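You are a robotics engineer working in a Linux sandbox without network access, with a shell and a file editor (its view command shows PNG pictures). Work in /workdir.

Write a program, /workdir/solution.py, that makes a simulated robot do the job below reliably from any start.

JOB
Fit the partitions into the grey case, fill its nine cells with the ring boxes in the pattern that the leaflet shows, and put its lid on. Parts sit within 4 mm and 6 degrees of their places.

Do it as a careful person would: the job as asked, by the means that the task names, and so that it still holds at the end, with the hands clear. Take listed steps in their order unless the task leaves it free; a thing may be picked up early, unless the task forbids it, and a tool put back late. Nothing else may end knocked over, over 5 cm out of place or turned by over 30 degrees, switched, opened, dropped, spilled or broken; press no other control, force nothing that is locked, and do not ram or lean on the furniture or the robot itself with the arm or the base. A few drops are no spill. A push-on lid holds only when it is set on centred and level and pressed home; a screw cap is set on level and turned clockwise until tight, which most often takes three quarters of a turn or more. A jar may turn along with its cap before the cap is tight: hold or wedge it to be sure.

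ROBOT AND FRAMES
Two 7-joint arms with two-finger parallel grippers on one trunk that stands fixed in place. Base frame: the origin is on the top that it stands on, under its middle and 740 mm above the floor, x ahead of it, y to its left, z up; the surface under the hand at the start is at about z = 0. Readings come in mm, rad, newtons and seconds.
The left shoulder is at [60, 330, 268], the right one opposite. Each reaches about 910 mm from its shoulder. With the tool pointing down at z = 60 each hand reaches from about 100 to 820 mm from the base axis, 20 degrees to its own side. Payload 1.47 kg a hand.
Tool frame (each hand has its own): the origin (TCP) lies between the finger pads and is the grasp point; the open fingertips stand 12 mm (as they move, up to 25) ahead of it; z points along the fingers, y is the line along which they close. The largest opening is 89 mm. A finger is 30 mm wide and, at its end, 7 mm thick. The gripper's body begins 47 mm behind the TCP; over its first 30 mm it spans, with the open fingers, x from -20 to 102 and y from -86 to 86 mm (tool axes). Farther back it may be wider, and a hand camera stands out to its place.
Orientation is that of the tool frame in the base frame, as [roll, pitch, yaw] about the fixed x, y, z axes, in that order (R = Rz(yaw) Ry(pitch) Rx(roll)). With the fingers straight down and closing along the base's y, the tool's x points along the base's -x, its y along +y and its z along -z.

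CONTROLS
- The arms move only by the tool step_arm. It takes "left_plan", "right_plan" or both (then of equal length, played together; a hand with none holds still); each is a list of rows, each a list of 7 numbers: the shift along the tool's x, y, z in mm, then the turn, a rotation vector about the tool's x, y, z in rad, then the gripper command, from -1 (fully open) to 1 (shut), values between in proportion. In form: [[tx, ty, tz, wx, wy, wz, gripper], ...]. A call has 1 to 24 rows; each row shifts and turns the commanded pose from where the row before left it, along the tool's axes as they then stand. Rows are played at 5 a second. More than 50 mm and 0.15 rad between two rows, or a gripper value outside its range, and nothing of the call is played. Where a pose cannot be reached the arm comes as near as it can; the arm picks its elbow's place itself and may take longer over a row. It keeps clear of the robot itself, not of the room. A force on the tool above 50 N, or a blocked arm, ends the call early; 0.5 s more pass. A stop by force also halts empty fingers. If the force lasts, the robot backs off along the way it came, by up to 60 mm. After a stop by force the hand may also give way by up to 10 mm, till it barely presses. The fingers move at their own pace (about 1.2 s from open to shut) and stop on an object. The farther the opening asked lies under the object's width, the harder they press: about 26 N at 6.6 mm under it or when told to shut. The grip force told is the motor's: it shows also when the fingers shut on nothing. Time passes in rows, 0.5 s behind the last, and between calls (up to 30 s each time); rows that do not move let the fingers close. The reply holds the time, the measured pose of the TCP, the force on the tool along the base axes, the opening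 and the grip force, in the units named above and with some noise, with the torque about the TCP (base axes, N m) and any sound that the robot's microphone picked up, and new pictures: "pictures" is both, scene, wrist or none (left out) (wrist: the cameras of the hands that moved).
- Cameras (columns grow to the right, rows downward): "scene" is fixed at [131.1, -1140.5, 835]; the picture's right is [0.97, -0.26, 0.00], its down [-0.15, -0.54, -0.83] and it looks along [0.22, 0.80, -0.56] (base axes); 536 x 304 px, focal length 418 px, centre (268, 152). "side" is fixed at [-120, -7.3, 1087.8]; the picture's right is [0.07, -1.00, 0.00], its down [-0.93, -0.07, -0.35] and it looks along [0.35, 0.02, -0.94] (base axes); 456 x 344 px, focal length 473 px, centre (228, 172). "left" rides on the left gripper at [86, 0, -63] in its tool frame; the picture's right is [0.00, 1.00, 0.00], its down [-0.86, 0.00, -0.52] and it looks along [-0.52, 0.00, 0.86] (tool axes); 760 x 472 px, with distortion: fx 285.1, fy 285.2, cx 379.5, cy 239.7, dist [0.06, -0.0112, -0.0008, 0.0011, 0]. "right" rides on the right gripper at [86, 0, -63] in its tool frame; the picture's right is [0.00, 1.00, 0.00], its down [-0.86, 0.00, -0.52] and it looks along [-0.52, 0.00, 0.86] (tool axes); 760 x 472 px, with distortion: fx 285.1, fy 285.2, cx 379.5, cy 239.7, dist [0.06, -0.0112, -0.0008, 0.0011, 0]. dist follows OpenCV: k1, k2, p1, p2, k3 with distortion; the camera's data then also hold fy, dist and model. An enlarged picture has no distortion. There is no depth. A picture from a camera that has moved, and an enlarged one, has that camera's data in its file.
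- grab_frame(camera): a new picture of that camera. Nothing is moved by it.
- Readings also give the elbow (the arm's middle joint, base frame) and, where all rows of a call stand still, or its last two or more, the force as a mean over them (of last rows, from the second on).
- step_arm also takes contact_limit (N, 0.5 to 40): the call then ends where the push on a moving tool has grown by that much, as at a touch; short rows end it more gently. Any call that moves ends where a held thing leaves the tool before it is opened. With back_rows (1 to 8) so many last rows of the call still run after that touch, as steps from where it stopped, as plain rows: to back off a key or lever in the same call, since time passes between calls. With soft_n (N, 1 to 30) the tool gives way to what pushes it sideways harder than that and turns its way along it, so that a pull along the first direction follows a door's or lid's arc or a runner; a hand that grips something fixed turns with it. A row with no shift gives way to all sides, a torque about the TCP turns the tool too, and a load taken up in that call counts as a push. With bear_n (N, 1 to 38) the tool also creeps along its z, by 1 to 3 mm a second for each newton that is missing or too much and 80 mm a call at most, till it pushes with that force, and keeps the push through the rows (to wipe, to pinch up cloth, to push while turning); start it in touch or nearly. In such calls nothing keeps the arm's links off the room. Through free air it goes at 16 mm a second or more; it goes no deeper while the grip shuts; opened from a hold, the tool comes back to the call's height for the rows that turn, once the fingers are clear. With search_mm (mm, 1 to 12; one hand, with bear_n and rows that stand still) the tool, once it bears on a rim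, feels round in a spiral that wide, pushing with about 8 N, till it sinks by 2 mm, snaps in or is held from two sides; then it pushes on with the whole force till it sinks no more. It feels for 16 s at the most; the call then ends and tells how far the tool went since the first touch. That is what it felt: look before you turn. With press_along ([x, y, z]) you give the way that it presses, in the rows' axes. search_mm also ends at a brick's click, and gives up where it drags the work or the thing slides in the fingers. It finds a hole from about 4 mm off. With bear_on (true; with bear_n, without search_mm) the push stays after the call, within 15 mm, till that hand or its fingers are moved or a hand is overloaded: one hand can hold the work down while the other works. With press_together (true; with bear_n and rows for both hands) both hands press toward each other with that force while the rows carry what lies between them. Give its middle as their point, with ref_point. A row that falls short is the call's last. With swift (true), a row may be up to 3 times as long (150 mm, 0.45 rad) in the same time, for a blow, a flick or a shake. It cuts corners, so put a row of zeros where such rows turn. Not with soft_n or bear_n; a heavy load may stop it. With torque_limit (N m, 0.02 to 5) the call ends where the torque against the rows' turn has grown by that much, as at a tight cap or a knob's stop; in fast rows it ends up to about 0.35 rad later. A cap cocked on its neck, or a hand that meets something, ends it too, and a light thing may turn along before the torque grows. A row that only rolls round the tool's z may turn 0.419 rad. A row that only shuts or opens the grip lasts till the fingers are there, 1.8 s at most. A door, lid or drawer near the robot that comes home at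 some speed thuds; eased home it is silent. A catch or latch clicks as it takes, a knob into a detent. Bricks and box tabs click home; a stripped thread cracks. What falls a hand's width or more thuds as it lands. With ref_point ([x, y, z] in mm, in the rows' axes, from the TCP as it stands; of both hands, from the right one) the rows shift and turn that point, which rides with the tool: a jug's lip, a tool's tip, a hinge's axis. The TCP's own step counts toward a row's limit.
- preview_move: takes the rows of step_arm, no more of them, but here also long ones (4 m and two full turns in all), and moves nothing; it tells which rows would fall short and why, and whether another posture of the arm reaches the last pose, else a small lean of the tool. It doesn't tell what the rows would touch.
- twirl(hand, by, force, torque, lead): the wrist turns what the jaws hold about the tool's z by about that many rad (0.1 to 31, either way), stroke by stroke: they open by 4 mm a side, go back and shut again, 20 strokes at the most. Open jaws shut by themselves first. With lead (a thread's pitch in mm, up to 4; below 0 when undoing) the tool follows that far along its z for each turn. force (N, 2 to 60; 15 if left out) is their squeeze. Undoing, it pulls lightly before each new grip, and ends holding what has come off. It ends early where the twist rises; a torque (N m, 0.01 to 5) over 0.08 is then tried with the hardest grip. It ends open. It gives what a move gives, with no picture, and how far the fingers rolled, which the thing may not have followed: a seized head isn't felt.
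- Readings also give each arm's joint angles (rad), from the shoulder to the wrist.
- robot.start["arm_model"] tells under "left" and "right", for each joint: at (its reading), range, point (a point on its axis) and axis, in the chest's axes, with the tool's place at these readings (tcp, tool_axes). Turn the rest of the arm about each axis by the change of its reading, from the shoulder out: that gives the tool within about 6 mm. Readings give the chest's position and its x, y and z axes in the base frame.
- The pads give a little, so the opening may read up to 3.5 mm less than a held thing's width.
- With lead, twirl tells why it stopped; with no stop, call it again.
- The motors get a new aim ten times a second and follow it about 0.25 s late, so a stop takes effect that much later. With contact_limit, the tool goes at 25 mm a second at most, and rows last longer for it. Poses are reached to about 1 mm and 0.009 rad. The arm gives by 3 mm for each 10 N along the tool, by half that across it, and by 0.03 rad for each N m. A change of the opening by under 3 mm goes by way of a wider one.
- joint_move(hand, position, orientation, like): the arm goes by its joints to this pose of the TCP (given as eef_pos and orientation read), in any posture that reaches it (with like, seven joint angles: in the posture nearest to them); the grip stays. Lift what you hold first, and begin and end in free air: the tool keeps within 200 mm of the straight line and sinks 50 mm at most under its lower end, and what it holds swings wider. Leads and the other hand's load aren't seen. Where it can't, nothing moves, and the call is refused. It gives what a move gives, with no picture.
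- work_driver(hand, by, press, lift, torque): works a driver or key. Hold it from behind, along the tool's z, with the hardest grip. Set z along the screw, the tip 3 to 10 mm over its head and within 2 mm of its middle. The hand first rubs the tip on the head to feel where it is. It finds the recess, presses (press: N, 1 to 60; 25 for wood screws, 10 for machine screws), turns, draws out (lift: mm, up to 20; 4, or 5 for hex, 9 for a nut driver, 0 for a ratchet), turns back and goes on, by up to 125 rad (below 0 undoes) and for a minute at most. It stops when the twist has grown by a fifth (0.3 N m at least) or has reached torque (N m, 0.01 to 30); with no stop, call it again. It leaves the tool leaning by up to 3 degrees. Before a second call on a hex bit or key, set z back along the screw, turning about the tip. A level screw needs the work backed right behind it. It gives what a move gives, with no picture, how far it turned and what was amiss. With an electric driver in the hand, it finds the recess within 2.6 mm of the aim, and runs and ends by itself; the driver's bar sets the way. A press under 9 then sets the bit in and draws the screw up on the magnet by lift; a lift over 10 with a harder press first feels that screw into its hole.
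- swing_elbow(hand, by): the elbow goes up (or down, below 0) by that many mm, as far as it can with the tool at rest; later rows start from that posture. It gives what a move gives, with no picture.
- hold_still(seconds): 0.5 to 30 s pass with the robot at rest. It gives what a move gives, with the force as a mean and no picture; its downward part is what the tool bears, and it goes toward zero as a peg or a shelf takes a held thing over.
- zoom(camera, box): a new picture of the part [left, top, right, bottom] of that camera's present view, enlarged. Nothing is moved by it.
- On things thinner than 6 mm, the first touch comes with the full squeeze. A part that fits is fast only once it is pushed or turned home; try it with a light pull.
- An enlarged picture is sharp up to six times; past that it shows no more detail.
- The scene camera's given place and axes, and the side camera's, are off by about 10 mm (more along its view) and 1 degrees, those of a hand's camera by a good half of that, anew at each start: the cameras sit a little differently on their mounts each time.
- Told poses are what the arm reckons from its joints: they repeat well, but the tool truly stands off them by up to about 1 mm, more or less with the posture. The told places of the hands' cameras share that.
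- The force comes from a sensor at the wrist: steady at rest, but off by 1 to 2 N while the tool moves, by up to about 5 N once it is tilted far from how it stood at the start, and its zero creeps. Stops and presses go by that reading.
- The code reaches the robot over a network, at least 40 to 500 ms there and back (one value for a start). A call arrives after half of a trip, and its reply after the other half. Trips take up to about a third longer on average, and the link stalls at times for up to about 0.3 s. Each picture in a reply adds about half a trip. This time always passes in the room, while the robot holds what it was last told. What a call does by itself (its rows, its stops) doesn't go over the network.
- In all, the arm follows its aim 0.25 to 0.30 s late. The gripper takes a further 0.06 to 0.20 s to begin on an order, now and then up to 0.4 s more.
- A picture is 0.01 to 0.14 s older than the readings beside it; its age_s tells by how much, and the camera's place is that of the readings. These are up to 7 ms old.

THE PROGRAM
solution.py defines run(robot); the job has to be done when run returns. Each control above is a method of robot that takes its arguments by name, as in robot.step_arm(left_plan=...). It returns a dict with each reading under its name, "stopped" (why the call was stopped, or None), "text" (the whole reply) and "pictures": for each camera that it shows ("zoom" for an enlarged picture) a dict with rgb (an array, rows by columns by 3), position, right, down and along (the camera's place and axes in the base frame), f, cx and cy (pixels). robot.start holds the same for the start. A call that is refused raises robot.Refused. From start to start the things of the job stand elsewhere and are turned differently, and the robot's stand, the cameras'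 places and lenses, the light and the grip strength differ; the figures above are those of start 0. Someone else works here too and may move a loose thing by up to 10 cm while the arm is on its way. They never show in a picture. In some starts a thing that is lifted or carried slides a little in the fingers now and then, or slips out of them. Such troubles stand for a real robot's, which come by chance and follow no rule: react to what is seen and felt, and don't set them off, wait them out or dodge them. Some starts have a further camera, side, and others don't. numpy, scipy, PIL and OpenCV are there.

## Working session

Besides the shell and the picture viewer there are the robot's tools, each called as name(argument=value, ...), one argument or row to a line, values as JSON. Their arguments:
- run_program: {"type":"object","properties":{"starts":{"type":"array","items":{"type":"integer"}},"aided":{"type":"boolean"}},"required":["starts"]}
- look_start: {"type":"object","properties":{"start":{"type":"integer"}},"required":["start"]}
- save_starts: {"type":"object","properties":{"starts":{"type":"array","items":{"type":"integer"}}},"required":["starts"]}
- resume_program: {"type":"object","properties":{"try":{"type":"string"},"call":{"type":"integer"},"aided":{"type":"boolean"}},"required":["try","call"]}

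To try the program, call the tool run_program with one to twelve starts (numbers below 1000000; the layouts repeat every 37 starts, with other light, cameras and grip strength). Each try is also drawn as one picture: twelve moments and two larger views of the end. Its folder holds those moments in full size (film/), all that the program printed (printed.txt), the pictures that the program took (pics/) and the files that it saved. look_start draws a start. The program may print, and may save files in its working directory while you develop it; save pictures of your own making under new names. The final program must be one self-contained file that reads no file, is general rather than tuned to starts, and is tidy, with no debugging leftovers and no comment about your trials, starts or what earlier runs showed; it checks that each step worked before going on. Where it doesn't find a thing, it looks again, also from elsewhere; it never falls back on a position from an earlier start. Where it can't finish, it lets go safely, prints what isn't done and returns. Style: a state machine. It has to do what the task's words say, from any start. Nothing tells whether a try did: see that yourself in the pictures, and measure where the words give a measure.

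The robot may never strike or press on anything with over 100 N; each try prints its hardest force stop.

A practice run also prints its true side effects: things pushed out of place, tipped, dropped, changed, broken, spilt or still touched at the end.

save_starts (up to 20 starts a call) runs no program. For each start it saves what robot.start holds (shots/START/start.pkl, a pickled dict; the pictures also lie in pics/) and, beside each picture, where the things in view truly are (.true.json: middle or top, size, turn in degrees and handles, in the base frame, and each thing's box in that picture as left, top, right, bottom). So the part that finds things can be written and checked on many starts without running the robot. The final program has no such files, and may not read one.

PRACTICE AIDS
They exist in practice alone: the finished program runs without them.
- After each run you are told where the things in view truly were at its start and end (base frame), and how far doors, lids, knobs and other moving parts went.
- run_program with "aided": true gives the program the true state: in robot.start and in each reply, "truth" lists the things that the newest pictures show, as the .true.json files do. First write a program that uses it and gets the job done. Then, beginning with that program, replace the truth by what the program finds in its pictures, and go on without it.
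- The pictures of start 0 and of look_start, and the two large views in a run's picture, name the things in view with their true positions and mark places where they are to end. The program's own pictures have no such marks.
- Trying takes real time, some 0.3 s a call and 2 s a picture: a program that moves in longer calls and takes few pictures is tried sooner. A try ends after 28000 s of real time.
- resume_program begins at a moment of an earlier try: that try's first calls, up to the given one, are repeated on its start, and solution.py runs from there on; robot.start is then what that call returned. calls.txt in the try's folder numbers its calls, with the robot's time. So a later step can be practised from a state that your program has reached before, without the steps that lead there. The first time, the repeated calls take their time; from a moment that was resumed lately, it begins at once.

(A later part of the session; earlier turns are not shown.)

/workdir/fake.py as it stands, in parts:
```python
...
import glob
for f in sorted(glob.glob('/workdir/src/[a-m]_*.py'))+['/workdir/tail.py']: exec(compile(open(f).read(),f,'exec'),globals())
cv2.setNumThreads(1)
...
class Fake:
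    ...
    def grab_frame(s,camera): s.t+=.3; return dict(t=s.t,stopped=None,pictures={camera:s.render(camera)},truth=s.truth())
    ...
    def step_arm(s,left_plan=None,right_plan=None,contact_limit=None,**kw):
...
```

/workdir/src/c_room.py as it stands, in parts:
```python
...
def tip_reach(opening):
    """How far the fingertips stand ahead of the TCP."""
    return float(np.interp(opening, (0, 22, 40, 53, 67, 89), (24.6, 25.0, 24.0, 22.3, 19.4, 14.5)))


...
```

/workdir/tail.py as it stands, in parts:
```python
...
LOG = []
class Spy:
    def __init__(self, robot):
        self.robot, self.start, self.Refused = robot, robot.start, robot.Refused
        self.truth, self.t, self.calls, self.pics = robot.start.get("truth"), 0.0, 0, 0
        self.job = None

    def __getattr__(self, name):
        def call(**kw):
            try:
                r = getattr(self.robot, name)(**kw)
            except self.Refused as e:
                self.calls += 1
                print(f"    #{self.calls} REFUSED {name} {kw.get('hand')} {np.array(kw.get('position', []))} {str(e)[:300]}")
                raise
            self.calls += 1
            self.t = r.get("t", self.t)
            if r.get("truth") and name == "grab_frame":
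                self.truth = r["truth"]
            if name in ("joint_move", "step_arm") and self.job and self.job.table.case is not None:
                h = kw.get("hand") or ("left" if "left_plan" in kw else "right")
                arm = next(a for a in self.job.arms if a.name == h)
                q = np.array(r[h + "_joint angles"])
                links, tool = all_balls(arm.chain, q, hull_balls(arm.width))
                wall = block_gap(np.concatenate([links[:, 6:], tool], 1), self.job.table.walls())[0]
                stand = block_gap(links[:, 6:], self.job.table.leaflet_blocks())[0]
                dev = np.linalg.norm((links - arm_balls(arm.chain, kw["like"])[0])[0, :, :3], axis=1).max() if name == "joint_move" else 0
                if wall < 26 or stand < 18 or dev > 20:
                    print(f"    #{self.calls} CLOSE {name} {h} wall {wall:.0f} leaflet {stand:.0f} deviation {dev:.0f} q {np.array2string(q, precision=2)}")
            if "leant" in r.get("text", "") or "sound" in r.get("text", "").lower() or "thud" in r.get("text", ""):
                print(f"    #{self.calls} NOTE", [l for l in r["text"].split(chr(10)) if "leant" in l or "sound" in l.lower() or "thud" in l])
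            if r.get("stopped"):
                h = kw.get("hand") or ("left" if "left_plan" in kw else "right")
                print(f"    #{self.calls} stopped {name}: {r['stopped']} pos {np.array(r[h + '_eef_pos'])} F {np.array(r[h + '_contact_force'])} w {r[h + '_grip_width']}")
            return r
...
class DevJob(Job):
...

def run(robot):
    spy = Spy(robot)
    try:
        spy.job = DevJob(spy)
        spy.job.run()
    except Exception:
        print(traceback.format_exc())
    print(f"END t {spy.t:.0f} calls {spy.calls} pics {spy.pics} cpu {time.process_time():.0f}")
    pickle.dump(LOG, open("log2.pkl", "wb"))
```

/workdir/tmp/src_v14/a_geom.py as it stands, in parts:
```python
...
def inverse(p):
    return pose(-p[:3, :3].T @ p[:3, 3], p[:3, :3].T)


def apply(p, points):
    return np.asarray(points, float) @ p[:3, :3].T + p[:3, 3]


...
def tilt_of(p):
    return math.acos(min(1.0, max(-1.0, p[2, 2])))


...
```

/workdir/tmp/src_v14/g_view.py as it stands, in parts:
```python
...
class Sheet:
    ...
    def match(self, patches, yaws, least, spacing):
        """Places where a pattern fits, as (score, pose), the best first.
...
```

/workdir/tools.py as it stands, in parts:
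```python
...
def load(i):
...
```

```bash
cd /workdir; ./rep.sh runs/016_*; python - <<'E'
s=open('/workdir/tail.py').read()
i=s.index("def run(robot):")
s=s[:i]+'''def run(robot):
    import contextlib, io, re
    spy, buf = Spy(robot), io.StringIO()
    with contextlib.redirect_stdout(buf):
        try:
            spy.job = DevJob(spy)
            spy.job.run()
        except Exception:
            print(traceback.format_exc())
        worst = ""
        if spy.seen:
            case = spy.job.table.case
            parts = [x for x in spy.seen if "partition" in x["name"]]
            if len(parts) == 4:
                mid = np.mean([x["centre"][:2] for x in parts], 0)
                offs = [min((np.linalg.norm(np.array(x["centre"][:2]) - mid - s.local[:2, 3]) for x in spy.seen if f"{s.colour} ring box" in x["name"]), default=99) for s in spy.job.table.seats if s.kind == "box"]
                worst = f"box offs {np.array(offs)}"
        print(f"END t {spy.t:.0f} calls {spy.calls} pics {spy.pics} cpu {time.process_time():.0f} {worst}")
    open("log.txt", "w").write(buf.getvalue())
    print("\\n".join(l[:150] for l in buf.getvalue().split("\\n") if re.match("[a-zA-Z]", l))[-700:])
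    pickle.dump(LOG, open("log2.pkl", "wb"))
'''
s=s.replace('''        self.job = None
''','''        self.job = self.seen = None
''')
s=s.replace('''                self.truth = r["truth"]
''','''                self.truth = r["truth"]
                if self.job and self.job.now == "inspect":
                    self.seen = self.truth
''')
open('/workdir/tail.py','w').write(s)
E
cat > rep.sh <<'E'
#!/bin/bash
# summary of runs
for d in "$@"; do echo "== $d"; f=$d/log.txt; [ -f $f ] || f=$d/printed.txt; grep -nE "^[a-zA-Z_]|REFUSED|CLOSE|NOTE|left the tool|NONE|blocked|in_place False|try_again" $f | cut -c1-200; done
E
```

```text
== runs/016_start57
3:    cpu 3.1
38:    cpu 21.7
400:The case is packed and its lid is on.
401:END t 416 calls 231 pics 65 cpu 43
== runs/016_start58
31:    #11 CLOSE joint_move left wall 206 leaflet 328 deviation 24 q [ 1.11  0.04 -0.05  1.9   0.    1.2  -2.08]
59:    cpu 23.4
174:reach: the blue ring box is no longer between the fingers
180:    measure blue ring box: None NONE
182:approach: the blue ring box is not where it was
358:    #201 CLOSE joint_move right wall 131 leaflet 232 deviation 40 q [ 0.62 -0.02 -0.08  1.79  0.    1.32 -0.25]
369:    case ok False moved [0. 0.] 0.00 err [ 0.6 -1.5] -0.19
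378:    in_place False: [-3.9 -0.8  0. ] yaw 0.0 tilt 0.0
379:verify: the green ring box does not sit right
382:    in_place False: [-3.9 -0.8  0. ] yaw 0.0 tilt 0.0
394:    case ok False moved [0. 0.] 0.00 err [-1.   0.3] -0.39
433:    in_place False: [-2. -3.  0.] yaw -0.7 tilt 0.0
451:    in_place False: [-2. -3.  0.] yaw -0.7 tilt 0.0
463:    case ok False moved [0. 0.] 0.00 err [ 0.1 -1. ] -0.14
518:The case is packed and its lid is on.
519:END t 525 calls 282 pics 79 cpu 48
== runs/016_start61
28:    #15 CLOSE joint_move left wall 134 leaflet 286 deviation 27 q [ 1.76  0.02 -0.78  2.    0.02  1.13 -0.24]
57:    cpu 24.9
227:reach: the fingers did not get down to the cream ring box
233:    measure cream ring box: None NONE
235:approach: the cream ring box is not where it was
391:    in_place False: [ 1.3 -4.4  0. ] yaw 0.1 tilt 0.0
399:    in_place False: [ 1.3 -4.4  0. ] yaw 0.1 tilt 0.0
467:The case is packed and its lid is on.
468:END t 456 calls 250 pics 71 cpu 48
== runs/016_start67
31:    #16 CLOSE joint_move left wall 131 leaflet 290 deviation 25 q [ 1.82  0.02 -0.83  2.01  0.01  1.12 -0.23]
59:    cpu 21.7
277:    #160 CLOSE joint_move right wall 237 leaflet 239 deviation 36 q [ 1.4  -0.14 -0.54  2.51 -0.36  0.89 -0.74]
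278:    #160 stopped joint_move: stopped (right hand): the held thing left the tool; the commanded pose is now the measured one pos [320.  -85.2 116.2] F [-0.3  0.5 -0.4] w 0.0
279:carry: the right arm was stopped on its way
353:    case ok False moved [0. 0.] 0.00 err [-0.2  0.3] 0.04
432:The case is packed and its lid is on.
433:END t 456 calls 241 pics 69 cpu 44
== runs/016_start86
55:    cpu 24.6
265:    #154 CLOSE joint_move right wall 239 leaflet 397 deviation 48 q [ 1.26  0.01 -0.02  1.96  0.31  1.05  1.88]
276:reach: the fingers did not get down to the cream ring box
285:reach: the fingers did not get down to the cream ring box
294:reach: the fingers did not get down to the cream ring box
374:grasp: the cream ring box is not between the fingers
380:    measure cream ring box: None NONE
382:approach: the cream ring box is not where it was
396:    held: None NONE vs expected None
421:    in_place False: [-2.1 -3.5  0. ] yaw 0.2 tilt 0.0
431:    in_place False: [-2.1 -3.5  0. ] yaw 0.2 tilt 0.0
437:approach: the yellow ring box or its neighbour stands otherwise than was thought
440:    in_place False: [-1.4 -4.6  0. ] yaw 0.3 tilt 0.0
459:    case ok False moved [0. 0.] 0.00 err [-1.3 -0. ] 0.02
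507:The case is packed and its lid is on.
508:END t 546 calls 276 pics 77 cpu 54
== runs/016_start90
63:    cpu 25.4
148:    #80 CLOSE joint_move left wall 139 leaflet 205 deviation 59 q [ 0.96  0.59  0.13  1.64  0.22  0.92 -1.67]
149:    #80 stopped joint_move: stopped (left hand): the held thing left the tool; the commanded pose is now the measured one pos [ 310.6 -219.8   93.2] F [ 0.2 -0.4 -0.4] w 0.0
150:carry: the left arm was stopped on its way
365:    case ok False moved [0. 0.] 0.00 err [0.  1.9] -0.08
404:    in_place False: [-1.3 -4.3  0. ] yaw -0.1 tilt 0.0
422:    in_place False: [-1.3 -4.3  0. ] yaw -0.1 tilt 0.0
489:The case is packed and its lid is on.
490:END t 502 calls 278 pics 74 cpu 53
```

```bash
cd /workdir && cat > t_track.py <<'E'
from dev import *
for run in sys.argv[1:]:
    L=pickle.load(open(f'runs/{run}/log2.pkl','rb')); print('==',run)
    last={}
    for i,r in enumerate(L):
        if r['case'] is None or not r['truth']: continue
        for x in r['truth']:
            if 'ring box' not in x['name'] or abs(x['centre'][2]-23)>1: continue
            loc=apply(inverse(r['case']),x['centre']); cell=(int(round(loc[0]/56)),int(round(loc[1]/68)))
            c=np.array(x['centre'][:2])
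            if cell in last and np.abs(c-last[cell][0]).max()>1.1:
                print(f"  pic {last[cell][1]}->{i} {r['state']} {r['part'][:2]} w {r['width']} tool {apply(inverse(r['case']),r['tool'][:3,3])} : cell {cell} {x['name']} moved {c-last[cell][0]}")
            last[cell]=(c,i)
E
python t_track.py 016_start86 016_start90 016_start61 016_start67 016_start57 016_start58 014_start49 014_start53 014_start38
```

```text
== 016_start86
  pic 54->55 verify ('box', 'green') w 43.2 tool [-57.38   0.48 112.53] : cell (0, 0) yellow ring box moved [4. 1.]
  pic 69->71 verify ('box', 'yellow') w 58.0 tool [ -0.98  -0.13 118.99] : cell (0, 0) yellow ring box moved [-4.  1.]
== 016_start90
  pic 41->42 verify ('box', 'cream') w 43.3 tool [  0.68  65.33 112.62] : cell (1, 1) blue ring box moved [4. 0.]
  pic 59->60 verify ('box', 'green') w 43.3 tool [-55.32  -1.63 111.8 ] : cell (0, 0) yellow ring box moved [2. 0.]
  pic 66->68 verify ('box', 'blue') w 43.3 tool [ 57.4   68.8  113.55] : cell (1, 1) blue ring box moved [-3.  2.]
== 016_start61
  pic 56->57 verify ('box', 'green') w 58.0 tool [-53.22   1.69 114.86] : cell (-1, 1) red ring box moved [0. 2.]
  pic 60->61 verify ('box', 'blue') w 43.1 tool [-55.81 -71.97 115.8 ] : cell (0, -1) cream ring box moved [5. 0.]
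  pic 63->65 verify ('box', 'cream') w 58.0 tool [  0.57 -68.83 119.45] : cell (0, -1) cream ring box moved [-4. -1.]
== 016_start67
  pic 58->59 verify ('box', 'green') w 43.3 tool [-54.66  -4.36 116.87] : cell (0, 0) yellow ring box moved [4. 0.]
== 016_start57
  pic 58->59 verify ('box', 'blue') w 43.2 tool [-54.06 -75.65 116.91] : cell (0, -1) cream ring box moved [3. 0.]
== 016_start58
  pic 44->45 verify ('box', 'cream') w 43.2 tool [  1.09  66.04 112.98] : cell (1, 1) blue ring box moved [4. 0.]
  pic 63->65 verify ('box', 'green') w 43.2 tool [-57.98  -1.37 121.35] : cell (-1, 0) green ring box moved [-2.  2.]
  pic 71->73 verify ('box', 'blue') w 43.2 tool [ 55.08  66.09 120.97] : cell (1, 1) blue ring box moved [-4.  1.]
== 014_start49
  pic 67->69 verify ('box', 'blue') w 43.7 tool [ 56.54  65.44 121.63] : cell (1, 1) blue ring box moved [ 0. -3.]
== 014_start53
  pic 48->49 verify ('box', 'cream') w 43.2 tool [  0.21  69.15 113.28] : cell (1, 1) blue ring box moved [2. 0.]
  pic 69->70 verify ('box', 'blue') w 43.2 tool [-56.45 -72.35 115.5 ] : cell (0, -1) cream ring box moved [3. 0.]
== 014_start38
```

```bash
cd /workdir && sed -n 140,185p runs/016_start90/printed.txt | cut -c1-250; echo ......; sed -n 270,305p runs/016_start67/printed.txt | cut -c1-250; echo ......; sed -n 262,305p runs/016_start86/printed.txt | cut -c1-290;  sed -n 365,402p runs/016_start86/printed.txt | cut -c1-290
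```

```text
    pic 20 call 75 tool [ 248.4 -360.6  116.9]
    measure short partition: [ 247. -365.   17.] yaw -90.0 tilt 0.0 err [-0. -0.  0.] yaw 0.0
    saw 0, known 12
[162s #75] reach
    pic 21 call 77 tool [ 246.8 -360.9   41.5]
    measure short partition: [ 246.7 -365.2   17. ] yaw -90.0 tilt 0.0 err [-0.3 -0.2  0. ] yaw 0.0
[166s #77] grasp
[171s #79] carry
    #80 CLOSE joint_move left wall 139 leaflet 205 deviation 59 q [ 0.96  0.59  0.13  1.64  0.22  0.92 -1.67]
    #80 stopped joint_move: stopped (left hand): the held thing left the tool; the commanded pose is now the measured one pos [ 310.6 -219.8   93.2] F [ 0.2 -0.4 -0.4] w 0.0
carry: the left arm was stopped on its way
[173s #80] recover
[176s #82] search
    pic 22 call 84 tool [ 296.3 -219.6  240.7]
    saw 5, known 12
      green ring box [345.6  81.3  20. ] err [0.6 1.3 0. ] yaw 0.5
      red ring box [426.  65.  20.] err [1. 1. 0.] yaw -0.2
      cream ring box [212.   47.7  20. ] err [0.  0.7 0. ] yaw -0.4
      lid [ 497.7 -436.5   14. ] err [ 1.7 -0.5  0. ] yaw -0.1
      short partition [ 266.8 -344.6   17. ] err [ 0.8 -6.6 -9. ] yaw -0.3
[177s #84] choose
    -> short partition at (0, -34) in the case: left cost 2.2 from [ 266.8 -344.6   17. ] yaw -102.3 tilt 0.0 grasp [ 0.   0.  21.7] w 3 open 14.0 tilt 0
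[177s #84] approach
    pic 23 call 86 tool [ 267.9 -345.8  113.4]
    measure short partition: [ 265.2 -338.3   17. ] yaw -102.9 tilt 0.0 err [-0.8 -0.3 -9. ] yaw -0.9
    saw 0, known 12
[180s #86] reach
    pic 24 call 88 tool [ 265.9 -338.8   39.1]
    measure short partition: [ 264.8 -338.7   17. ] yaw -102.4 tilt 0.0 err [-1.2 -0.7 -9. ] yaw -0.4
[184s #88] grasp
[189s #90] carry
[192s #91] line_up
    pic 25 call 93 tool [ 318.3 -143.3   68.5]
    held: [ 318.5 -142.7   46.2] yaw -0.3 tilt 0.5 err [ 1.5  1.3 -8.8] yaw -0.3 vs expected [-0.1  0.5  0. ] yaw -0.1 tilt 0.0
    case ok True moved [-0.5  0.2] 0.15 err [0.1 0.1] 0.04
[193s #93] set_partition
    lowered: gap -4.4 F [0.2 0.  0.5] T [0. 3. 0.]
[197s #94] release
[200s #96] verify
    pic 26 call 98 tool [317.4 -83.5  91.8]
    case ok True moved [ 0.3 -0.6] 0.03 err [0.4 0.5] 0.07
    in_place True: [ 0.9 -0.1  1.9] yaw 0.1 tilt 0.3
[202s #98] choose
    -> blue ring box at (56, 68) in the case: left cost 1.2 from [142.2 -83.5  20. ] yaw 86.8 tilt 0.0 grasp [ 0.   0.  29.5] w 40.0 open 56.0 tilt 0
[202s #98] approach
    pic 27 call 101 tool [142.6 -83.7 124.6]
......
    pic 44 call 155 tool [224.8 126.4 127.6]
    measure cream ring box: [229.6 126.   20. ] yaw 11.3 tilt 0.0 err [-1.4  0.   0. ] yaw 0.3
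    saw 4, known 14
[299s #155] reach
    pic 45 call 157 tool [225.2 125.   53. ]
[304s #157] grasp
[309s #159] carry
    #160 CLOSE joint_move right wall 237 leaflet 239 deviation 36 q [ 1.4  -0.14 -0.54  2.51 -0.36  0.89 -0.74]
    #160 stopped joint_move: stopped (right hand): the held thing left the tool; the commanded pose is now the measured one pos [320.  -85.2 116.2] F [-0.3  0.5 -0.4] w 0.0
carry: the right arm was stopped on its way
[311s #160] recover
[311s #160] search
    pic 46 call 162 tool [307.5 -88.7 241.3]
    saw 7, known 14
      blue ring box [370.5   7.9  23. ] err [-0.5 -0.1  0. ] yaw 0.2
      green ring box [370.4 -60.6  23. ] err [-0.6  0.4  0. ] yaw 0.5
      red ring box [ 368.5 -126.6   23. ] err [-0.5 -0.6  0. ] yaw 0.1
      cream ring box [313.8   9.6  23. ] err [-1.2  0.6  0. ] yaw 0.5
      cream ring box [246.8 107.1  20. ] err [-1.2  0.1  0. ] yaw 0.9
      yellow ring box [312.4 -59.2  23. ] err [-0.6 -0.2  0. ] yaw 0.1
      lid [ 463.1 -345.2   14. ] err [ 0.1 -0.2  0. ] yaw -0.2
[314s #162] choose
    -> cream ring box at (0, -68) in the case: right cost 2.6 from [246.8 107.1  20. ] yaw 3.9 tilt 0.0 grasp [-4.4  0.  32.4] w 40.0 open 56.0 tilt 14
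[314s #162] approach
    pic 47 call 165 tool [242.1 107.  127.6]
    measure cream ring box: [247.  106.8  20. ] yaw 3.3 tilt 0.0 err [-1.  -0.2  0. ] yaw 0.3
    saw 5, known 14
[319s #165] reach
    pic 48 call 167 tool [242.3 106.3  52.7]
[323s #167] grasp
[329s #169] carry
[331s #170] line_up
    pic 49 call 172 tool [ 312.8 -123.5  108.4]
    held: [ 312.8 -127.7   67.4] yaw -89.8 tilt 1.7 err [-1.2  1.3  0.4] yaw 0.2 vs expected [-0.3 -0.  -8.3] yaw 0.1 tilt 1.8
    case ok True moved [0.3 0.4] -0.17 err [-0.2 -0.5] -0.09
    pic 50 call 174 tool [ 312.6 -123.   116.5]
......
    in_place True: [-2.3  0.7  0. ] yaw -0.3 tilt 0.0
[318s #153] choose
[318s #153] search
    #154 CLOSE joint_move right wall 239 leaflet 397 deviation 48 q [ 1.26  0.01 -0.02  1.96  0.31  1.05  1.88]
    pic 44 call 155 tool [174.7 168.8 268.2]
    saw 1, known 14
      cream ring box [121.1 241.9  20. ] err [ 0.1 -1.1  0. ] yaw 0.4
[323s #155] choose
    -> cream ring box at (0, -68) in the case: right cost 9.0 from [121.1 241.9  20. ] yaw 1.4 tilt 0.0 grasp [ 7.9 -0.  33.6] w 40.0 open 56.0 tilt 26
[323s #155] approach
    pic 45 call 158 tool [127.9 241.4 128.7]
    measure cream ring box: [121.7 242.3  20. ] yaw 1.3 tilt 0.0 err [ 0.7 -0.7  0. ] yaw 0.3
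    saw 1, known 14
[328s #158] reach
reach: the fingers did not get down to the cream ring box
[330s #159] recover
[330s #159] choose
    -> cream ring box at (0, -68) in the case: right cost 8.8 from [121.7 242.3  20. ] yaw 1.3 tilt 0.0 grasp [ 7.9 -0.  33.6] w 40.0 open 56.0 tilt 26
[330s #159] approach
    pic 46 call 161 tool [128.2 241.2 128.2]
    measure cream ring box: [122. 242.  20.] yaw 1.4 tilt 0.0 err [ 1. -1.  0.] yaw 0.4
    saw 1, known 14
[332s #161] reach
reach: the fingers did not get down to the cream ring box
[334s #162] recover
[334s #162] choose
    -> cream ring box at (0, -68) in the case: right cost 9.1 from [122. 242.  20.] yaw 1.4 tilt 0.0 grasp [ 7.9  0.  33.6] w 40.0 open 56.0 tilt 26
[334s #162] approach
    pic 47 call 165 tool [130.1 242.1 128.4]
    measure cream ring box: [121.4 242.7  20. ] yaw 1.5 tilt 0.0 err [ 0.4 -0.3  0. ] yaw 0.5
    saw 1, known 14
[341s #165] reach
reach: the fingers did not get down to the cream ring box
[343s #166] recover
[343s #166] choose
    -> red ring box at (-56, 68) in the case: left cost 3.0 from [399.2 325.   20. ] yaw 81.0 tilt 0.0 grasp [ 0.   0.  29.5] w 40.0 open 56.0 tilt 0
[343s #166] approach
    pic 48 call 174 tool [398.4 325.9 124.3]
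    measure red ring box: [398.9 326.7  20. ] yaw 81.0 tilt 0.0 err [-0.1  0.7  0. ] yaw 0.0
    saw 1, known 14
[357s #174] reach
    pic 49 call 176 tool [398.4 327.2  48.5]
[361s #176] grasp
[366s #178] carry
[427s #213] choose
    -> cream ring box at (0, -68) in the case: right cost 10.2 from [121.4 242.7  20. ] yaw 1.5 tilt 0.0 grasp [-0.  -3.9 38.9] w 54.0 open 62.0 tilt 14
[427s #213] approach
    pic 60 call 218 tool [120.2 238.3 133.3]
    measure cream ring box: [121. 242.  20.] yaw 1.3 tilt 0.0 err [ 0. -1.  0.] yaw 0.3
    saw 1, known 14
[439s #218] reach
    pic 61 call 220 tool [119.8 237.5  59.1]
[444s #220] grasp
grasp: the cream ring box is not between the fingers
[446s #221] recover
[450s #223] choose
    -> cream ring box at (0, -68) in the case: right cost 9.3 from [121. 242.  20.] yaw 1.3 tilt 0.0 grasp [-0.  -3.9 38.9] w 54.0 open 62.0 tilt 14
[450s #223] approach
    pic 62 call 225 tool [119.9 237.8 134. ]
    measure cream ring box: None NONE
    saw 1, known 14
approach: the cream ring box is not where it was
[452s #225] recover
[452s #225] choose
    -> cream ring box at (0, -68) in the case: right cost 1.8 from [213.3 262.3  20. ] yaw 6.4 tilt 0.0 grasp [ 0.   0.  29.5] w 40.0 open 56.0 tilt 0
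[452s #225] approach
    pic 63 call 228 tool [212.8 261.3 124. ]
    measure cream ring box: [213.7 262.   20. ] yaw 6.1 tilt 0.0 err [ 0.7 -1.   0. ] yaw 0.1
    saw 1, known 14
[456s #228] reach
    pic 64 call 230 tool [213.1 261.   49.3]
[460s #230] grasp
[466s #232] carry
[468s #233] line_up
    pic 65 call 235 tool [ 363.4 -178.7  105. ]
    held: None NONE vs expected None
    case ok True moved [ 0.  -1.4] -0.22 err [-0.9 -0.9] 0.02
[469s #235] set_box
    #236 stopped step_arm: stopped in row 16 (right hand): the force on the tool changed by as much as was asked; the commanded pose now lies on the row's line, as far along as the tool got pos [ 364.1 -179.8   53. ] F [ 0.3 -0.1  0.7] w 39.1
    lowered: gap 0.0 F [ 0.3 -0.1  0.7] T [0. 8. 1.]
[473s #236] release
[476s #238] verify
```

```bash
cd /workdir && cat > t_track2.py <<'E'
from dev import *
for run in sys.argv[1:]:
    L=pickle.load(open(f'runs/{run}/log2.pkl','rb'))
    last={}
    for i,r in enumerate(L):
        if r['case'] is None or not r['truth']: continue
        now={}
        for x in r['truth']:
            if 'ring box' not in x['name'] or abs(x['centre'][2]-23)>1: continue
            loc=apply(inverse(r['case']),x['centre']); cell=(int(round(loc[0]/56)),int(round(loc[1]/68)))
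            now[cell]=np.array(x['centre'][:2])
        if r['state']=='verify' and r['part'][0]=='box' and r['width']<50:
            loc=apply(inverse(r['case']),r['part'][2][:3,3]); c=(int(round(loc[0]/56)),int(round(loc[1]/68))); n=(c[0]+1,c[1])
            if n in last and n in now and c in now:
                t=r['tool']; tip=t[:3,3]+t[:3,2]*tip_reach(40)
                print(run[4:],i,c,'lean %.0f'%(180-math.degrees(tilt_of(t))),'roll %.1f'%math.degrees(t[2,1]),'tipz %.1f'%(tip[2]-60),'tipx-box %.1f'%(tip[0]-now[c][0]),'gap before',last[n][0]-now[c][0]-40,'after',now[n][0]-now[c][0]-40,'moved',now[n]-last[n],'w',r['width'],'toolx',t[:2,0].round())
        last.update(now)
E
python t_track2.py 016_start86 016_start90 016_start61 016_start67 016_start57 016_start58 014_start49 014_start53 014_start38
```

```text
start86 39 (0, 1) lean 0 roll 0.2 tipz 28.9 tipx-box 0.5 gap before 16.0 after 16.0 moved [0. 0.] w 43.2 toolx [0. 1.]
start86 43 (0, 0) lean 0 roll 0.0 tipz 29.2 tipx-box 0.9 gap before 16.0 after 16.0 moved [0. 0.] w 43.2 toolx [0. 1.]
start86 51 (-1, 1) lean 0 roll -0.1 tipz 28.4 tipx-box 0.1 gap before 17.0 after 17.0 moved [0. 0.] w 43.2 toolx [ 0. -1.]
start86 55 (-1, 0) lean 1 roll 0.4 tipz 28.5 tipx-box -0.3 gap before 17.0 after 21.0 moved [4. 1.] w 43.2 toolx [ 0. -1.]
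start86 66 (0, -1) lean 0 roll 0.0 tipz 29.1 tipx-box -1.1 gap before 16.0 after 17.0 moved [1. 0.] w 43.2 toolx [-0. -1.]
start90 42 (0, 1) lean 1 roll -0.3 tipz 28.6 tipx-box 0.1 gap before 16.0 after 20.0 moved [4. 0.] w 43.3 toolx [ 0. -1.]
start90 52 (0, -1) lean 2 roll -0.5 tipz 37.2 tipx-box 1.1 gap before 16.0 after 16.0 moved [0. 0.] w 43.3 toolx [-0. -1.]
start90 56 (-1, 1) lean 1 roll -0.1 tipz 29.7 tipx-box 0.1 gap before 17.0 after 17.0 moved [0. 0.] w 43.3 toolx [-0.  1.]
start90 60 (-1, 0) lean 1 roll -0.1 tipz 27.8 tipx-box -0.3 gap before 14.0 after 16.0 moved [2. 0.] w 43.3 toolx [ 0. -1.]
start90 64 (-1, -1) lean 1 roll 0.3 tipz 28.3 tipx-box 0.8 gap before 16.0 after 16.0 moved [0. 0.] w 43.3 toolx [-0. -1.]
start61 41 (0, 1) lean 1 roll 0.7 tipz 28.6 tipx-box 0.2 gap before 17.0 after 17.0 moved [0. 0.] w 43.1 toolx [-0. -1.]
start61 45 (0, 0) lean 0 roll -0.2 tipz 29.2 tipx-box -0.6 gap before 16.0 after 16.0 moved [0. 0.] w 43.1 toolx [ 0. -1.]
start61 49 (0, -1) lean 0 roll -0.1 tipz 29.0 tipx-box -1.4 gap before 16.0 after 16.0 moved [0. 0.] w 43.1 toolx [ 0. -1.]
start61 53 (-1, 1) lean 0 roll 0.1 tipz 29.2 tipx-box -0.2 gap before 16.0 after 16.0 moved [0. 0.] w 43.1 toolx [ 0. -1.]
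start61 61 (-1, -1) lean 14 roll 0.2 tipz 32.5 tipx-box -0.3 gap before 16.0 after 21.0 moved [5. 0.] w 43.1 toolx [-0. -1.]
start67 39 (0, 1) lean 0 roll -0.3 tipz 28.9 tipx-box -0.5 gap before 16.0 after 16.0 moved [0. 0.] w 43.3 toolx [ 0. -1.]
start67 43 (0, 0) lean 0 roll 0.0 tipz 29.0 tipx-box -0.8 gap before 18.0 after 18.0 moved [0. 0.] w 43.3 toolx [ 0. -1.]
start67 51 (0, -1) lean 16 roll 0.6 tipz 41.4 tipx-box -0.5 gap before 15.0 after 15.0 moved [0. 0.] w 43.3 toolx [0. 1.]
start67 55 (-1, 1) lean 14 roll 0.0 tipz 32.7 tipx-box 0.4 gap before 18.0 after 18.0 moved [0. 1.] w 43.3 toolx [-0.  1.]
start67 59 (-1, 0) lean 14 roll 0.1 tipz 33.5 tipx-box 0.1 gap before 14.0 after 18.0 moved [4. 0.] w 43.3 toolx [ 0. -1.]
start67 63 (-1, -1) lean 13 roll 0.0 tipz 33.2 tipx-box 0.2 gap before 15.0 after 16.0 moved [1. 0.] w 43.3 toolx [-0. -1.]
start57 39 (0, 1) lean 0 roll -0.1 tipz 29.3 tipx-box -1.2 gap before 15.0 after 16.0 moved [1. 1.] w 43.2 toolx [0. 1.]
start57 43 (0, 0) lean 1 roll -0.1 tipz 29.6 tipx-box -0.6 gap before 17.0 after 17.0 moved [0. 0.] w 43.2 toolx [-0.  1.]
start57 47 (0, -1) lean 0 roll 0.1 tipz 29.4 tipx-box -0.4 gap before 19.0 after 19.0 moved [0. 0.] w 43.2 toolx [0. 1.]
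start57 51 (-1, 1) lean 26 roll -0.2 tipz 35.5 tipx-box -1.1 gap before 16.0 after 16.0 moved [0. 0.] w 43.2 toolx [-0.  1.]
start57 55 (-1, 0) lean 1 roll 0.2 tipz 29.4 tipx-box -0.6 gap before 16.0 after 16.0 moved [0. 0.] w 43.2 toolx [0. 1.]
start57 59 (-1, -1) lean 26 roll 0.3 tipz 35.3 tipx-box 0.7 gap before 14.0 after 17.0 moved [3. 0.] w 43.2 toolx [-0. -1.]
start58 45 (0, 1) lean 1 roll 0.6 tipz 29.0 tipx-box 0.8 gap before 14.0 after 18.0 moved [4. 0.] w 43.2 toolx [0. 1.]
start58 49 (0, 0) lean 0 roll 0.2 tipz 28.8 tipx-box -0.6 gap before 18.0 after 18.0 moved [0. 0.] w 43.2 toolx [-0. -1.]
start58 54 (0, -1) lean 1 roll -0.7 tipz 28.9 tipx-box -2.9 gap before 16.0 after 16.0 moved [0. 0.] w 43.2 toolx [-0. -1.]
start58 62 (-1, 0) lean 14 roll 0.1 tipz 32.0 tipx-box -1.3 gap before 14.0 after 15.0 moved [1. 0.] w 43.2 toolx [-0. -1.]
start58 65 (-1, 0) lean 1 roll -0.3 tipz 37.4 tipx-box -1.9 gap before 17.0 after 17.0 moved [0. 0.] w 43.2 toolx [ 0. -1.]
start58 69 (-1, -1) lean 1 roll -0.3 tipz 29.0 tipx-box -1.4 gap before 17.0 after 17.0 moved [0. 0.] w 43.2 toolx [-0. -1.]
start49 41 (0, 1) lean 0 roll -0.0 tipz 29.3 tipx-box 1.2 gap before 16.0 after 16.0 moved [0. 0.] w 43.3 toolx [-0.  1.]
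start49 45 (0, 0) lean 0 roll -0.0 tipz 28.8 tipx-box 1.4 gap before 17.0 after 17.0 moved [0. 0.] w 43.3 toolx [0. 1.]
start49 54 (-1, 1) lean 0 roll -0.1 tipz 29.2 tipx-box -0.6 gap before 18.0 after 18.0 moved [0. 0.] w 43.3 toolx [ 0. -1.]
start49 58 (-1, 0) lean 1 roll -0.7 tipz 29.7 tipx-box -0.2 gap before 16.0 after 16.0 moved [0. 0.] w 43.3 toolx [-0. -1.]
start49 62 (-1, -1) lean 1 roll -0.5 tipz 29.6 tipx-box 0.9 gap before 19.0 after 19.0 moved [0. 0.] w 43.3 toolx [-0. -1.]
start53 49 (0, 1) lean 0 roll 0.1 tipz 29.3 tipx-box 0.5 gap before 16.0 after 18.0 moved [2. 0.] w 43.2 toolx [ 0. -1.]
start53 58 (0, -1) lean 1 roll -1.1 tipz 32.4 tipx-box -0.7 gap before 18.0 after 18.0 moved [0. 0.] w 43.2 toolx [ 0. -1.]
start53 62 (-1, 1) lean 1 roll -0.3 tipz 28.5 tipx-box -0.5 gap before 16.0 after 16.0 moved [0. 0.] w 43.2 toolx [-0.  1.]
start53 66 (-1, 0) lean 0 roll -0.1 tipz 28.3 tipx-box 0.0 gap before 15.0 after 15.0 moved [0. 0.] w 43.2 toolx [ 0. -1.]
start53 70 (-1, -1) lean 14 roll -0.2 tipz 32.2 tipx-box 0.4 gap before 15.0 after 18.0 moved [3. 0.] w 43.2 toolx [-0. -1.]
start38 40 (0, 1) lean 1 roll 0.8 tipz 29.4 tipx-box -0.6 gap before 16.0 after 16.0 moved [0. 0.] w 43.2 toolx [0. 1.]
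start38 44 (0, 0) lean 1 roll -0.5 tipz 28.9 tipx-box 0.2 gap before 17.0 after 17.0 moved [0. 0.] w 43.2 toolx [0. 1.]
start38 48 (0, -1) lean 14 roll 0.2 tipz 32.8 tipx-box -0.6 gap before 16.0 after 16.0 moved [0. 0.] w 43.2 toolx [-0.  1.]
start38 52 (-1, 1) lean 0 roll 0.1 tipz 28.9 tipx-box -0.6 gap before 17.0 after 17.0 moved [0. 0.] w 43.2 toolx [0. 1.]
start38 56 (-1, 0) lean 14 roll -0.0 tipz 33.6 tipx-box -1.3 gap before 15.0 after 15.0 moved [0. 0.] w 43.2 toolx [0. 1.]
start38 60 (-1, -1) lean 1 roll 0.2 tipz 29.2 tipx-box 0.2 gap before 16.0 after 16.0 moved [0. 0.] w 43.2 toolx [-0. -1.]
```

```bash
cd /workdir && show(){ grep -B9 -E "^    pic $2 call" runs/$1/printed.txt | grep -E "held|stopped|lowered|pic" | sed 's/stopped step_arm.*got//' | cut -c1-170; echo; }; show 016_start86 55; show 016_start90 42; show 016_start61 61; show 016_start67 59; show 016_start58 45;  echo NO PUSH; show 016_start86 43; show 016_start90 64; show 014_start53 66; show 014_start38 56; grep -h -A1 "set_box" runs/016_*/printed.txt | grep -o "w [0-9.]*$" | sort | uniq -c
```

```text
    pic 54 call 195 tool [ 307.5 -110.5  104.8]
    held: [ 307.9 -110.3   74.5] yaw 90.0 tilt 0.3 err [-0.1  0.7 -0.5] yaw -0.0 vs expected [ 0.3 -0.6 -0.3] yaw -0.3 tilt 0.6
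    #196  pos [ 307.7 -110.6   53.2] F [-0.3  0.2  0.6] w 39.1
    lowered: gap -0.1 F [-0.3  0.2  0.6] T [ 5. -9.  1.]
    pic 55 call 199 tool [ 306.9 -110.3  112.5]

    pic 41 call 150 tool [315.8 -43.4 104.3]
    held: [315.9 -41.5  75.5] yaw -89.8 tilt 0.3 err [-0.1 -0.5  0.5] yaw 0.2 vs expected [-1.5 -0.   0.5] yaw 0.1 tilt 0.3
    #151  pos [315.2 -43.9  52.5] F [-0.1  0.3  0.8] w 39.3
    lowered: gap 0.7 F [-0.1  0.3  0.8] T [ 0. -4.  0.]
    pic 42 call 154 tool [316.  -44.6 112.6]

    pic 60 call 211 tool [ 257.2 -132.   107.9]
    held: [ 256.3 -128.    75. ] yaw 90.0 tilt 0.3 err [-0.7  1.   0. ] yaw 0.0 vs expected [-0.3  0.8 -0.3] yaw 0.2 tilt 0.2
    #212  pos [ 258.2 -132.    55.3] F [-0.4 -0.1  1. ] w 39.1
    lowered: gap -0.6 F [-0.4 -0.1  1. ] T [ 8. -4.  3.]
    pic 61 call 215 tool [ 257.7 -131.7  115.8]

    pic 58 call 203 tool [258.3 -62.8 108.2]
    held: [257.1 -57.3  74.4] yaw 90.1 tilt 0.6 err [-0.9  2.7 -0.6] yaw 0.1 vs expected [ 0.8  1.2 -1. ] yaw -0.1 tilt 0.4
    #204  pos [259.  -63.9  56.1] F [-0.4  0.6  0.8] w 39.1
    lowered: gap -0.7 F [-0.4  0.6  0.8] T [-5. -5. -1.]
    pic 59 call 207 tool [259.1 -63.1 116.9]

    pic 44 call 148 tool [316.2  55.9 104.8]
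    held: [315.4  57.4  75.2] yaw 90.2 tilt 0.7 err [0.4 0.4 0.2] yaw 0.2 vs expected [1.4 0.8 0.4] yaw 0.0 tilt 0.6
    #149  pos [316.5  56.6  53.1] F [-0.1  0.1  1. ] w 39.2
    lowered: gap 0.4 F [-0.1  0.1  1. ] T [-7.  2.  0.]
    pic 45 call 152 tool [316.6  55.6 113. ]

NO PUSH
    pic 42 call 149 tool [ 364.7 -112.2  104.9]
    held: [ 364.8 -112.    75.4] yaw -89.8 tilt 0.3 err [-0.2 -0.   0.4] yaw 0.2 vs expected [0.2 0.  0.3] yaw 0.1 tilt 0.2
    #150  pos [ 364.  -112.    52.8] F [0.1 0.2 0.8] w 39.1
    lowered: gap 0.3 F [0.1 0.2 0.8] T [-5.  6.  0.]
    pic 43 call 153 tool [ 364.9 -112.7  113.2]

    pic 63 call 240 tool [ 260.9 -177.1  105. ]
    held: [ 260.2 -175.6   75.5] yaw 90.3 tilt 0.8 err [ 0.2  0.4 -0.5] yaw 0.3 vs expected [1.2 0.8 0.2] yaw 0.1 tilt 0.8
    #241  pos [ 261.  -178.4   52.3] F [-0.6 -0.2  1.3] w 39.3
    lowered: gap -0.2 F [-0.6 -0.2  1.3] T [ 2. -6.  0.]
    pic 64 call 244 tool [ 261.9 -178.6  112.3]

    pic 65 call 238 tool [ 258.7 -108.8  104.6]
    held: [ 258.8 -108.6   74.3] yaw -89.7 tilt 0.3 err [ 0.8  2.4 -0.7] yaw 0.3 vs expected [-0.4  0.  -0.6] yaw -0.1 tilt 0.3
    #239  pos [ 259.2 -110.    52.3] F [-0.7  0.1  1.2] w 39.2
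    lowered: gap -1.0 F [-0.7  0.1  1.2] T [ 5. -8. -1.]
    pic 66 call 242 tool [ 258.9 -108.5  112.3]

    pic 55 call 190 tool [308.  -54.5 108.1]
    held: [308.5 -59.6  74.3] yaw -89.9 tilt 0.5 err [-0.5 -1.6 -0.7] yaw 0.1 vs expected [ 0.4  0.4 -1.1] yaw 0.3 tilt 0.2
    #191  pos [309.2 -53.4  55.7] F [ 0.  -0.5  1. ] w 39.2
    lowered: gap -1.2 F [ 0.  -0.5  1. ] T [ 1.  1. -2.]
    pic 56 call 194 tool [307.8 -54.1 116.9]

     35 w 39.1
     10 w 39.2
      9 w 39.3
      3 w 52.7
      1 w 52.8
      1 w 52.9
```

```bash
cd /workdir && cat > solution.py <<'E'
import numpy as np
def run(robot):
    s=robot.start
    h='left' if s['left_eef_pos'][2]<100 else 'right'
    def show(tag):
        r=robot.grab_frame(camera=h)
        print(tag,r.get(h+'_grip_width'),[(x['name'][:6],x['centre'],x['yaw']) for x in r['truth'] if 'ring box' in x['name'] and x['name'][:3] in('yel','gre')])
    show('lowered')
    g=1-2*43.5/88.8
    r=robot.step_arm(**{h+'_plan':[[0,0,0,0,0,0,g]]}); print(r[h+'_grip_width'],r[h+'_eef_pos'],r[h+'_contact_force'])
    show('opened')
    r=robot.step_arm(**{h+'_plan':[[0,0,-15,0,0,0,g]]*4}); print(r[h+'_grip_width'],r[h+'_eef_pos'])
    show('lifted')
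E
```

```text
(no output)
```

resume_program(
  try="016_start86",
  call=196,
  aided=true,
)

```text
start 86: the program ran to its end; ended at 403 s after 5 calls; force stops 0; side effects: none; picture: runs/017_start86/film.png
truly, at the start (base frame, mm): long partition middle [229.0, -365.0, 17.0], turned -90.0 degrees; short partition middle [297.0, -365.0, 17.0], turned -90.0 degrees; long partition middle [263.0, -365.0, 17.0], turned -90.0 degrees; short partition middle [330.0, -357.0, 17.0], turned -90.0 degrees; red ring box middle [224.0, 170.0, 20.0], turned 179.0 degrees; green ring box middle [440.0, 251.0, 20.0], turned -159.0 degrees; blue ring box middle [265.0, 52.0, 20.0], turned -164.0 degrees; cream ring box middle [356.0, 181.0, 20.0], turned -145.0 degrees; yellow ring box middle [345.0, 95.0, 20.0], turned 8.0 degrees; cream ring box middle [121.0, 243.0, 20.0], turned -179.0 degrees; blue ring box middle [122.0, -44.0, 20.0], turned -61.0 degrees; green ring box middle [206.0, -146.0, 20.0], turned -134.0 degrees; red ring box middle [399.0, 326.0, 20.0], turned 81.0 degrees; window lid middle [530.0, -424.0, 24.0], turned -63.0 degrees; case leaflet middle [588.0, -36.0, 133.0], turned -84.0 degrees; trade case middle [365.0, -110.0, 13.0], turned -90.0 degrees
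truly, at the end (base frame, mm): long partition middle [336.0, -111.0, 14.0], turned -90.0 degrees; short partition middle [364.0, -145.0, 14.0], turned 0.0 degrees; long partition middle [392.0, -111.0, 14.0], turned -90.0 degrees; short partition middle [364.0, -77.0, 14.0], turned 0.0 degrees; red ring box middle [420.0, -179.0, 23.0], turned 90.0 degrees; green ring box middle [420.0, -112.0, 23.0], turned 90.0 degrees; blue ring box middle [420.0, -44.0, 23.0], turned 90.0 degrees; cream ring box middle [364.0, -44.0, 23.0], turned -90.0 degrees; yellow ring box middle [368.0, -112.0, 23.0], turned -90.0 degrees; cream ring box middle [121.0, 243.0, 20.0], turned -179.0 degrees; blue ring box middle [122.0, -44.0, 20.0], turned -61.0 degrees; green ring box middle [307.0, -111.0, 23.0], turned -90.0 degrees; red ring box middle [307.0, -43.0, 23.0], turned 90.0 degrees; window lid middle [530.0, -424.0, 24.0], turned -63.0 degrees; trade case middle [365.0, -111.0, 13.0], turned -90.0 degrees; case leaflet middle [588.0, -36.0, 133.0], turned -84.0 degrees
lowered None [('green ', [420.0, -112.0, 23.0], 90.0), ('yellow', [364.0, -113.0, 23.0], -90.0), ('green ', [307.0, -111.0, 23.0], -90.0)]
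43.2 [307.6, -110.8, 53.1] [-0.4, 0.0, -0.5]
opened None [('green ', [420.0, -112.0, 23.0], 90.0), ('yellow', [368.0, -112.0, 23.0], -90.0), ('green ', [307.0, -111.0, 23.0], -90.0)]
43.2 [308.5, -110.4, 112.8]
lifted None [('green ', [420.0, -112.0, 23.0], 90.0), ('yellow', [368.0, -112.0, 23.0], -90.0), ('green ', [307.0, -111.0, 23.0], -90.0)]
```

```bash
cd /workdir && cat > mkexp.sh <<'E'
cat > solution.py <<F
import numpy as np
def run(robot):
    s=robot.start
    h='left' if s['left_eef_pos'][2]<100 else 'right'
    def show(tag):
        r=robot.grab_frame(camera=h)
        print(tag,[(x['name'][:6],x['centre'],x['yaw']) for x in r['truth'] if 'ring box' in x['name'] and x['name'][:3] in('yel','gre')])
    G=lambda w:1-2*w/88.8
    for rows in $1:
        r=robot.step_arm(**{h+'_plan':[[0,y,z,0,0,0,G(w)] for y,z,w in rows]}); print(rows,r['t'],r[h+'_grip_width'],r[h+'_grip_force'],r[h+'_eef_pos'],r[h+'_contact_force'])
        show('')
F
E
bash mkexp.sh "[[(0,0,35)],[(0,0,43.5)],[(0,0,46.7)],[(0,0,50)],[(0,0,53.5)]]"
```

```text
(no output)
```

resume_program(
  try="016_start86",
  call=196,
  aided=true,
)

```text
start 86: the program ran to its end; ended at 408 s after 10 calls; force stops 0; side effects: ring box is still touched; picture: runs/018_start86/film.png
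truly, at the start (base frame, mm): long partition middle [229.0, -365.0, 17.0], turned -90.0 degrees; short partition middle [297.0, -365.0, 17.0], turned -90.0 degrees; long partition middle [263.0, -365.0, 17.0], turned -90.0 degrees; short partition middle [330.0, -357.0, 17.0], turned -90.0 degrees; red ring box middle [224.0, 170.0, 20.0], turned 179.0 degrees; green ring box middle [440.0, 251.0, 20.0], turned -159.0 degrees; blue ring box middle [265.0, 52.0, 20.0], turned -164.0 degrees; cream ring box middle [356.0, 181.0, 20.0], turned -145.0 degrees; yellow ring box middle [345.0, 95.0, 20.0], turned 8.0 degrees; cream ring box middle [121.0, 243.0, 20.0], turned -179.0 degrees; blue ring box middle [122.0, -44.0, 20.0], turned -61.0 degrees; green ring box middle [206.0, -146.0, 20.0], turned -134.0 degrees; red ring box middle [399.0, 326.0, 20.0], turned 81.0 degrees; window lid middle [530.0, -424.0, 24.0], turned -63.0 degrees; case leaflet middle [588.0, -36.0, 133.0], turned -84.0 degrees; trade case middle [365.0, -110.0, 13.0], turned -90.0 degrees
truly, at the end (base frame, mm): long partition middle [336.0, -111.0, 14.0], turned -90.0 degrees; short partition middle [364.0, -145.0, 14.0], turned 0.0 degrees; long partition middle [392.0, -111.0, 14.0], turned -90.0 degrees; short partition middle [364.0, -77.0, 14.0], turned 0.0 degrees; red ring box middle [420.0, -179.0, 23.0], turned 90.0 degrees; green ring box middle [420.0, -112.0, 23.0], turned 90.0 degrees; blue ring box middle [420.0, -43.0, 23.0], turned 90.0 degrees; cream ring box middle [364.0, -44.0, 23.0], turned -90.0 degrees; yellow ring box middle [368.0, -112.0, 23.0], turned -90.0 degrees; cream ring box middle [121.0, 243.0, 20.0], turned -179.0 degrees; blue ring box middle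 [122.0, -44.0, 20.0], turned -61.0 degrees; green ring box middle [307.0, -111.0, 23.0], turned -90.0 degrees; red ring box middle [307.0, -43.0, 23.0], turned 90.0 degrees; window lid middle [530.0, -424.0, 24.0], turned -63.0 degrees; trade case middle [365.0, -111.0, 13.0], turned -90.0 degrees; case leaflet middle [588.0, -36.0, 133.0], turned -84.0 degrees
[(0, 0, 35)] 400.0 39.7 12.4 [307.6, -110.7, 53.1] [-0.2, -0.1, -0.4]
 [('green ', [420.0, -112.0, 23.0], 90.0), ('yellow', [364.0, -113.0, 23.0], -90.0), ('green ', [307.0, -111.0, 23.0], -90.0)]
[(0, 0, 43.5)] 401.9 43.5 0.0 [307.6, -110.7, 53.0] [-0.2, -0.1, -0.5]
 [('green ', [420.0, -112.0, 23.0], 90.0), ('yellow', [364.0, -113.0, 23.0], -90.0), ('green ', [307.0, -111.0, 23.0], -90.0)]
[(0, 0, 46.7)] 403.6 46.7 0.1 [307.6, -110.7, 53.0] [-0.4, -0.1, -0.4]
 [('green ', [420.0, -112.0, 23.0], 90.0), ('yellow', [365.0, -113.0, 23.0], -90.0), ('green ', [307.0, -111.0, 23.0], -90.0)]
[(0, 0, 50)] 405.4 49.6 0.1 [307.6, -110.7, 52.9] [-0.3, -0.1, -0.6]
 [('green ', [420.0, -112.0, 23.0], 90.0), ('yellow', [366.0, -113.0, 23.0], -90.0), ('green ', [307.0, -111.0, 23.0], -90.0)]
[(0, 0, 53.5)] 407.1 53.6 0.0 [307.6, -110.7, 52.8] [-0.2, -0.1, -0.5]
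 [('green ', [420.0, -112.0, 23.0], 90.0), ('yellow', [368.0, -112.0, 23.0], -90.0), ('green ', [307.0, -111.0, 23.0], -90.0)]
```

```bash
cd /workdir && bash mkexp.sh "[[(0,0,35),(0,0,43.5)]]"
```

```text
(no output)
```

resume_program(
  try="016_start86",
  call=196,
  aided=true,
)

```text
start 86: the program ran to its end; ended at 401 s after 2 calls; force stops 0; side effects: none; picture: runs/019_start86/film.png
truly, at the start (base frame, mm): long partition middle [229.0, -365.0, 17.0], turned -90.0 degrees; short partition middle [297.0, -365.0, 17.0], turned -90.0 degrees; long partition middle [263.0, -365.0, 17.0], turned -90.0 degrees; short partition middle [330.0, -357.0, 17.0], turned -90.0 degrees; red ring box middle [224.0, 170.0, 20.0], turned 179.0 degrees; green ring box middle [440.0, 251.0, 20.0], turned -159.0 degrees; blue ring box middle [265.0, 52.0, 20.0], turned -164.0 degrees; cream ring box middle [356.0, 181.0, 20.0], turned -145.0 degrees; yellow ring box middle [345.0, 95.0, 20.0], turned 8.0 degrees; cream ring box middle [121.0, 243.0, 20.0], turned -179.0 degrees; blue ring box middle [122.0, -44.0, 20.0], turned -61.0 degrees; green ring box middle [206.0, -146.0, 20.0], turned -134.0 degrees; red ring box middle [399.0, 326.0, 20.0], turned 81.0 degrees; window lid middle [530.0, -424.0, 24.0], turned -63.0 degrees; case leaflet middle [588.0, -36.0, 133.0], turned -84.0 degrees; trade case middle [365.0, -110.0, 13.0], turned -90.0 degrees
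truly, at the end (base frame, mm): long partition middle [336.0, -111.0, 14.0], turned -90.0 degrees; short partition middle [364.0, -145.0, 14.0], turned 0.0 degrees; long partition middle [392.0, -111.0, 14.0], turned -90.0 degrees; short partition middle [364.0, -77.0, 14.0], turned 0.0 degrees; red ring box middle [420.0, -179.0, 23.0], turned 90.0 degrees; green ring box middle [420.0, -112.0, 23.0], turned 90.0 degrees; blue ring box middle [420.0, -44.0, 23.0], turned 90.0 degrees; cream ring box middle [364.0, -44.0, 23.0], turned -90.0 degrees; yellow ring box middle [367.0, -112.0, 23.0], turned -90.0 degrees; cream ring box middle [121.0, 243.0, 20.0], turned -179.0 degrees; blue ring box middle [122.0, -44.0, 20.0], turned -61.0 degrees; green ring box middle [307.0, -111.0, 23.0], turned -90.0 degrees; red ring box middle [307.0, -43.0, 23.0], turned 90.0 degrees; window lid middle [530.0, -424.0, 24.0], turned -63.0 degrees; trade case middle [365.0, -111.0, 13.0], turned -90.0 degrees; case leaflet middle [588.0, -36.0, 133.0], turned -84.0 degrees
[(0, 0, 35), (0, 0, 43.5)] 400.2 43.2 0.1 [307.6, -110.8, 53.1] [-0.2, -0.2, -0.4]
 [('green ', [420.0, -112.0, 23.0], 90.0), ('yellow', [367.0, -112.0, 23.0], -90.0), ('green ', [307.0, -111.0, 23.0], -90.0)]
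```

```bash
cd /workdir && cat > solution.py <<'E'
import numpy as np
def run(robot):
    s=robot.start
    h='left' if s['left_eef_pos'][2]<100 else 'right'
    G=lambda w:1-2*w/88.8
    def pos():
        r=robot.grab_frame(camera=h)
        return [x['centre'][0] for x in r['truth'] if 'yellow' in x['name']][0]
    def go(*ws):
        r=robot.step_arm(**{h+'_plan':[[0,0,0,0,0,0,G(w)] for w in ws]}); return r[h+'_grip_width']
    out=[]
    for k in range(6):
        go(0); go(35); w=go(43.5); out.append((w,pos()))
    print('two calls',out); out=[]
    for k in range(4):
        go(0); w=go(35,35,35,43.5); out.append((w,pos()))
    print('four rows',out); out=[]
    for k in range(4):
        go(31); w=go(43.5); out.append((w,pos()))
    print('from 31',out)
E
```

```text
(no output)
```

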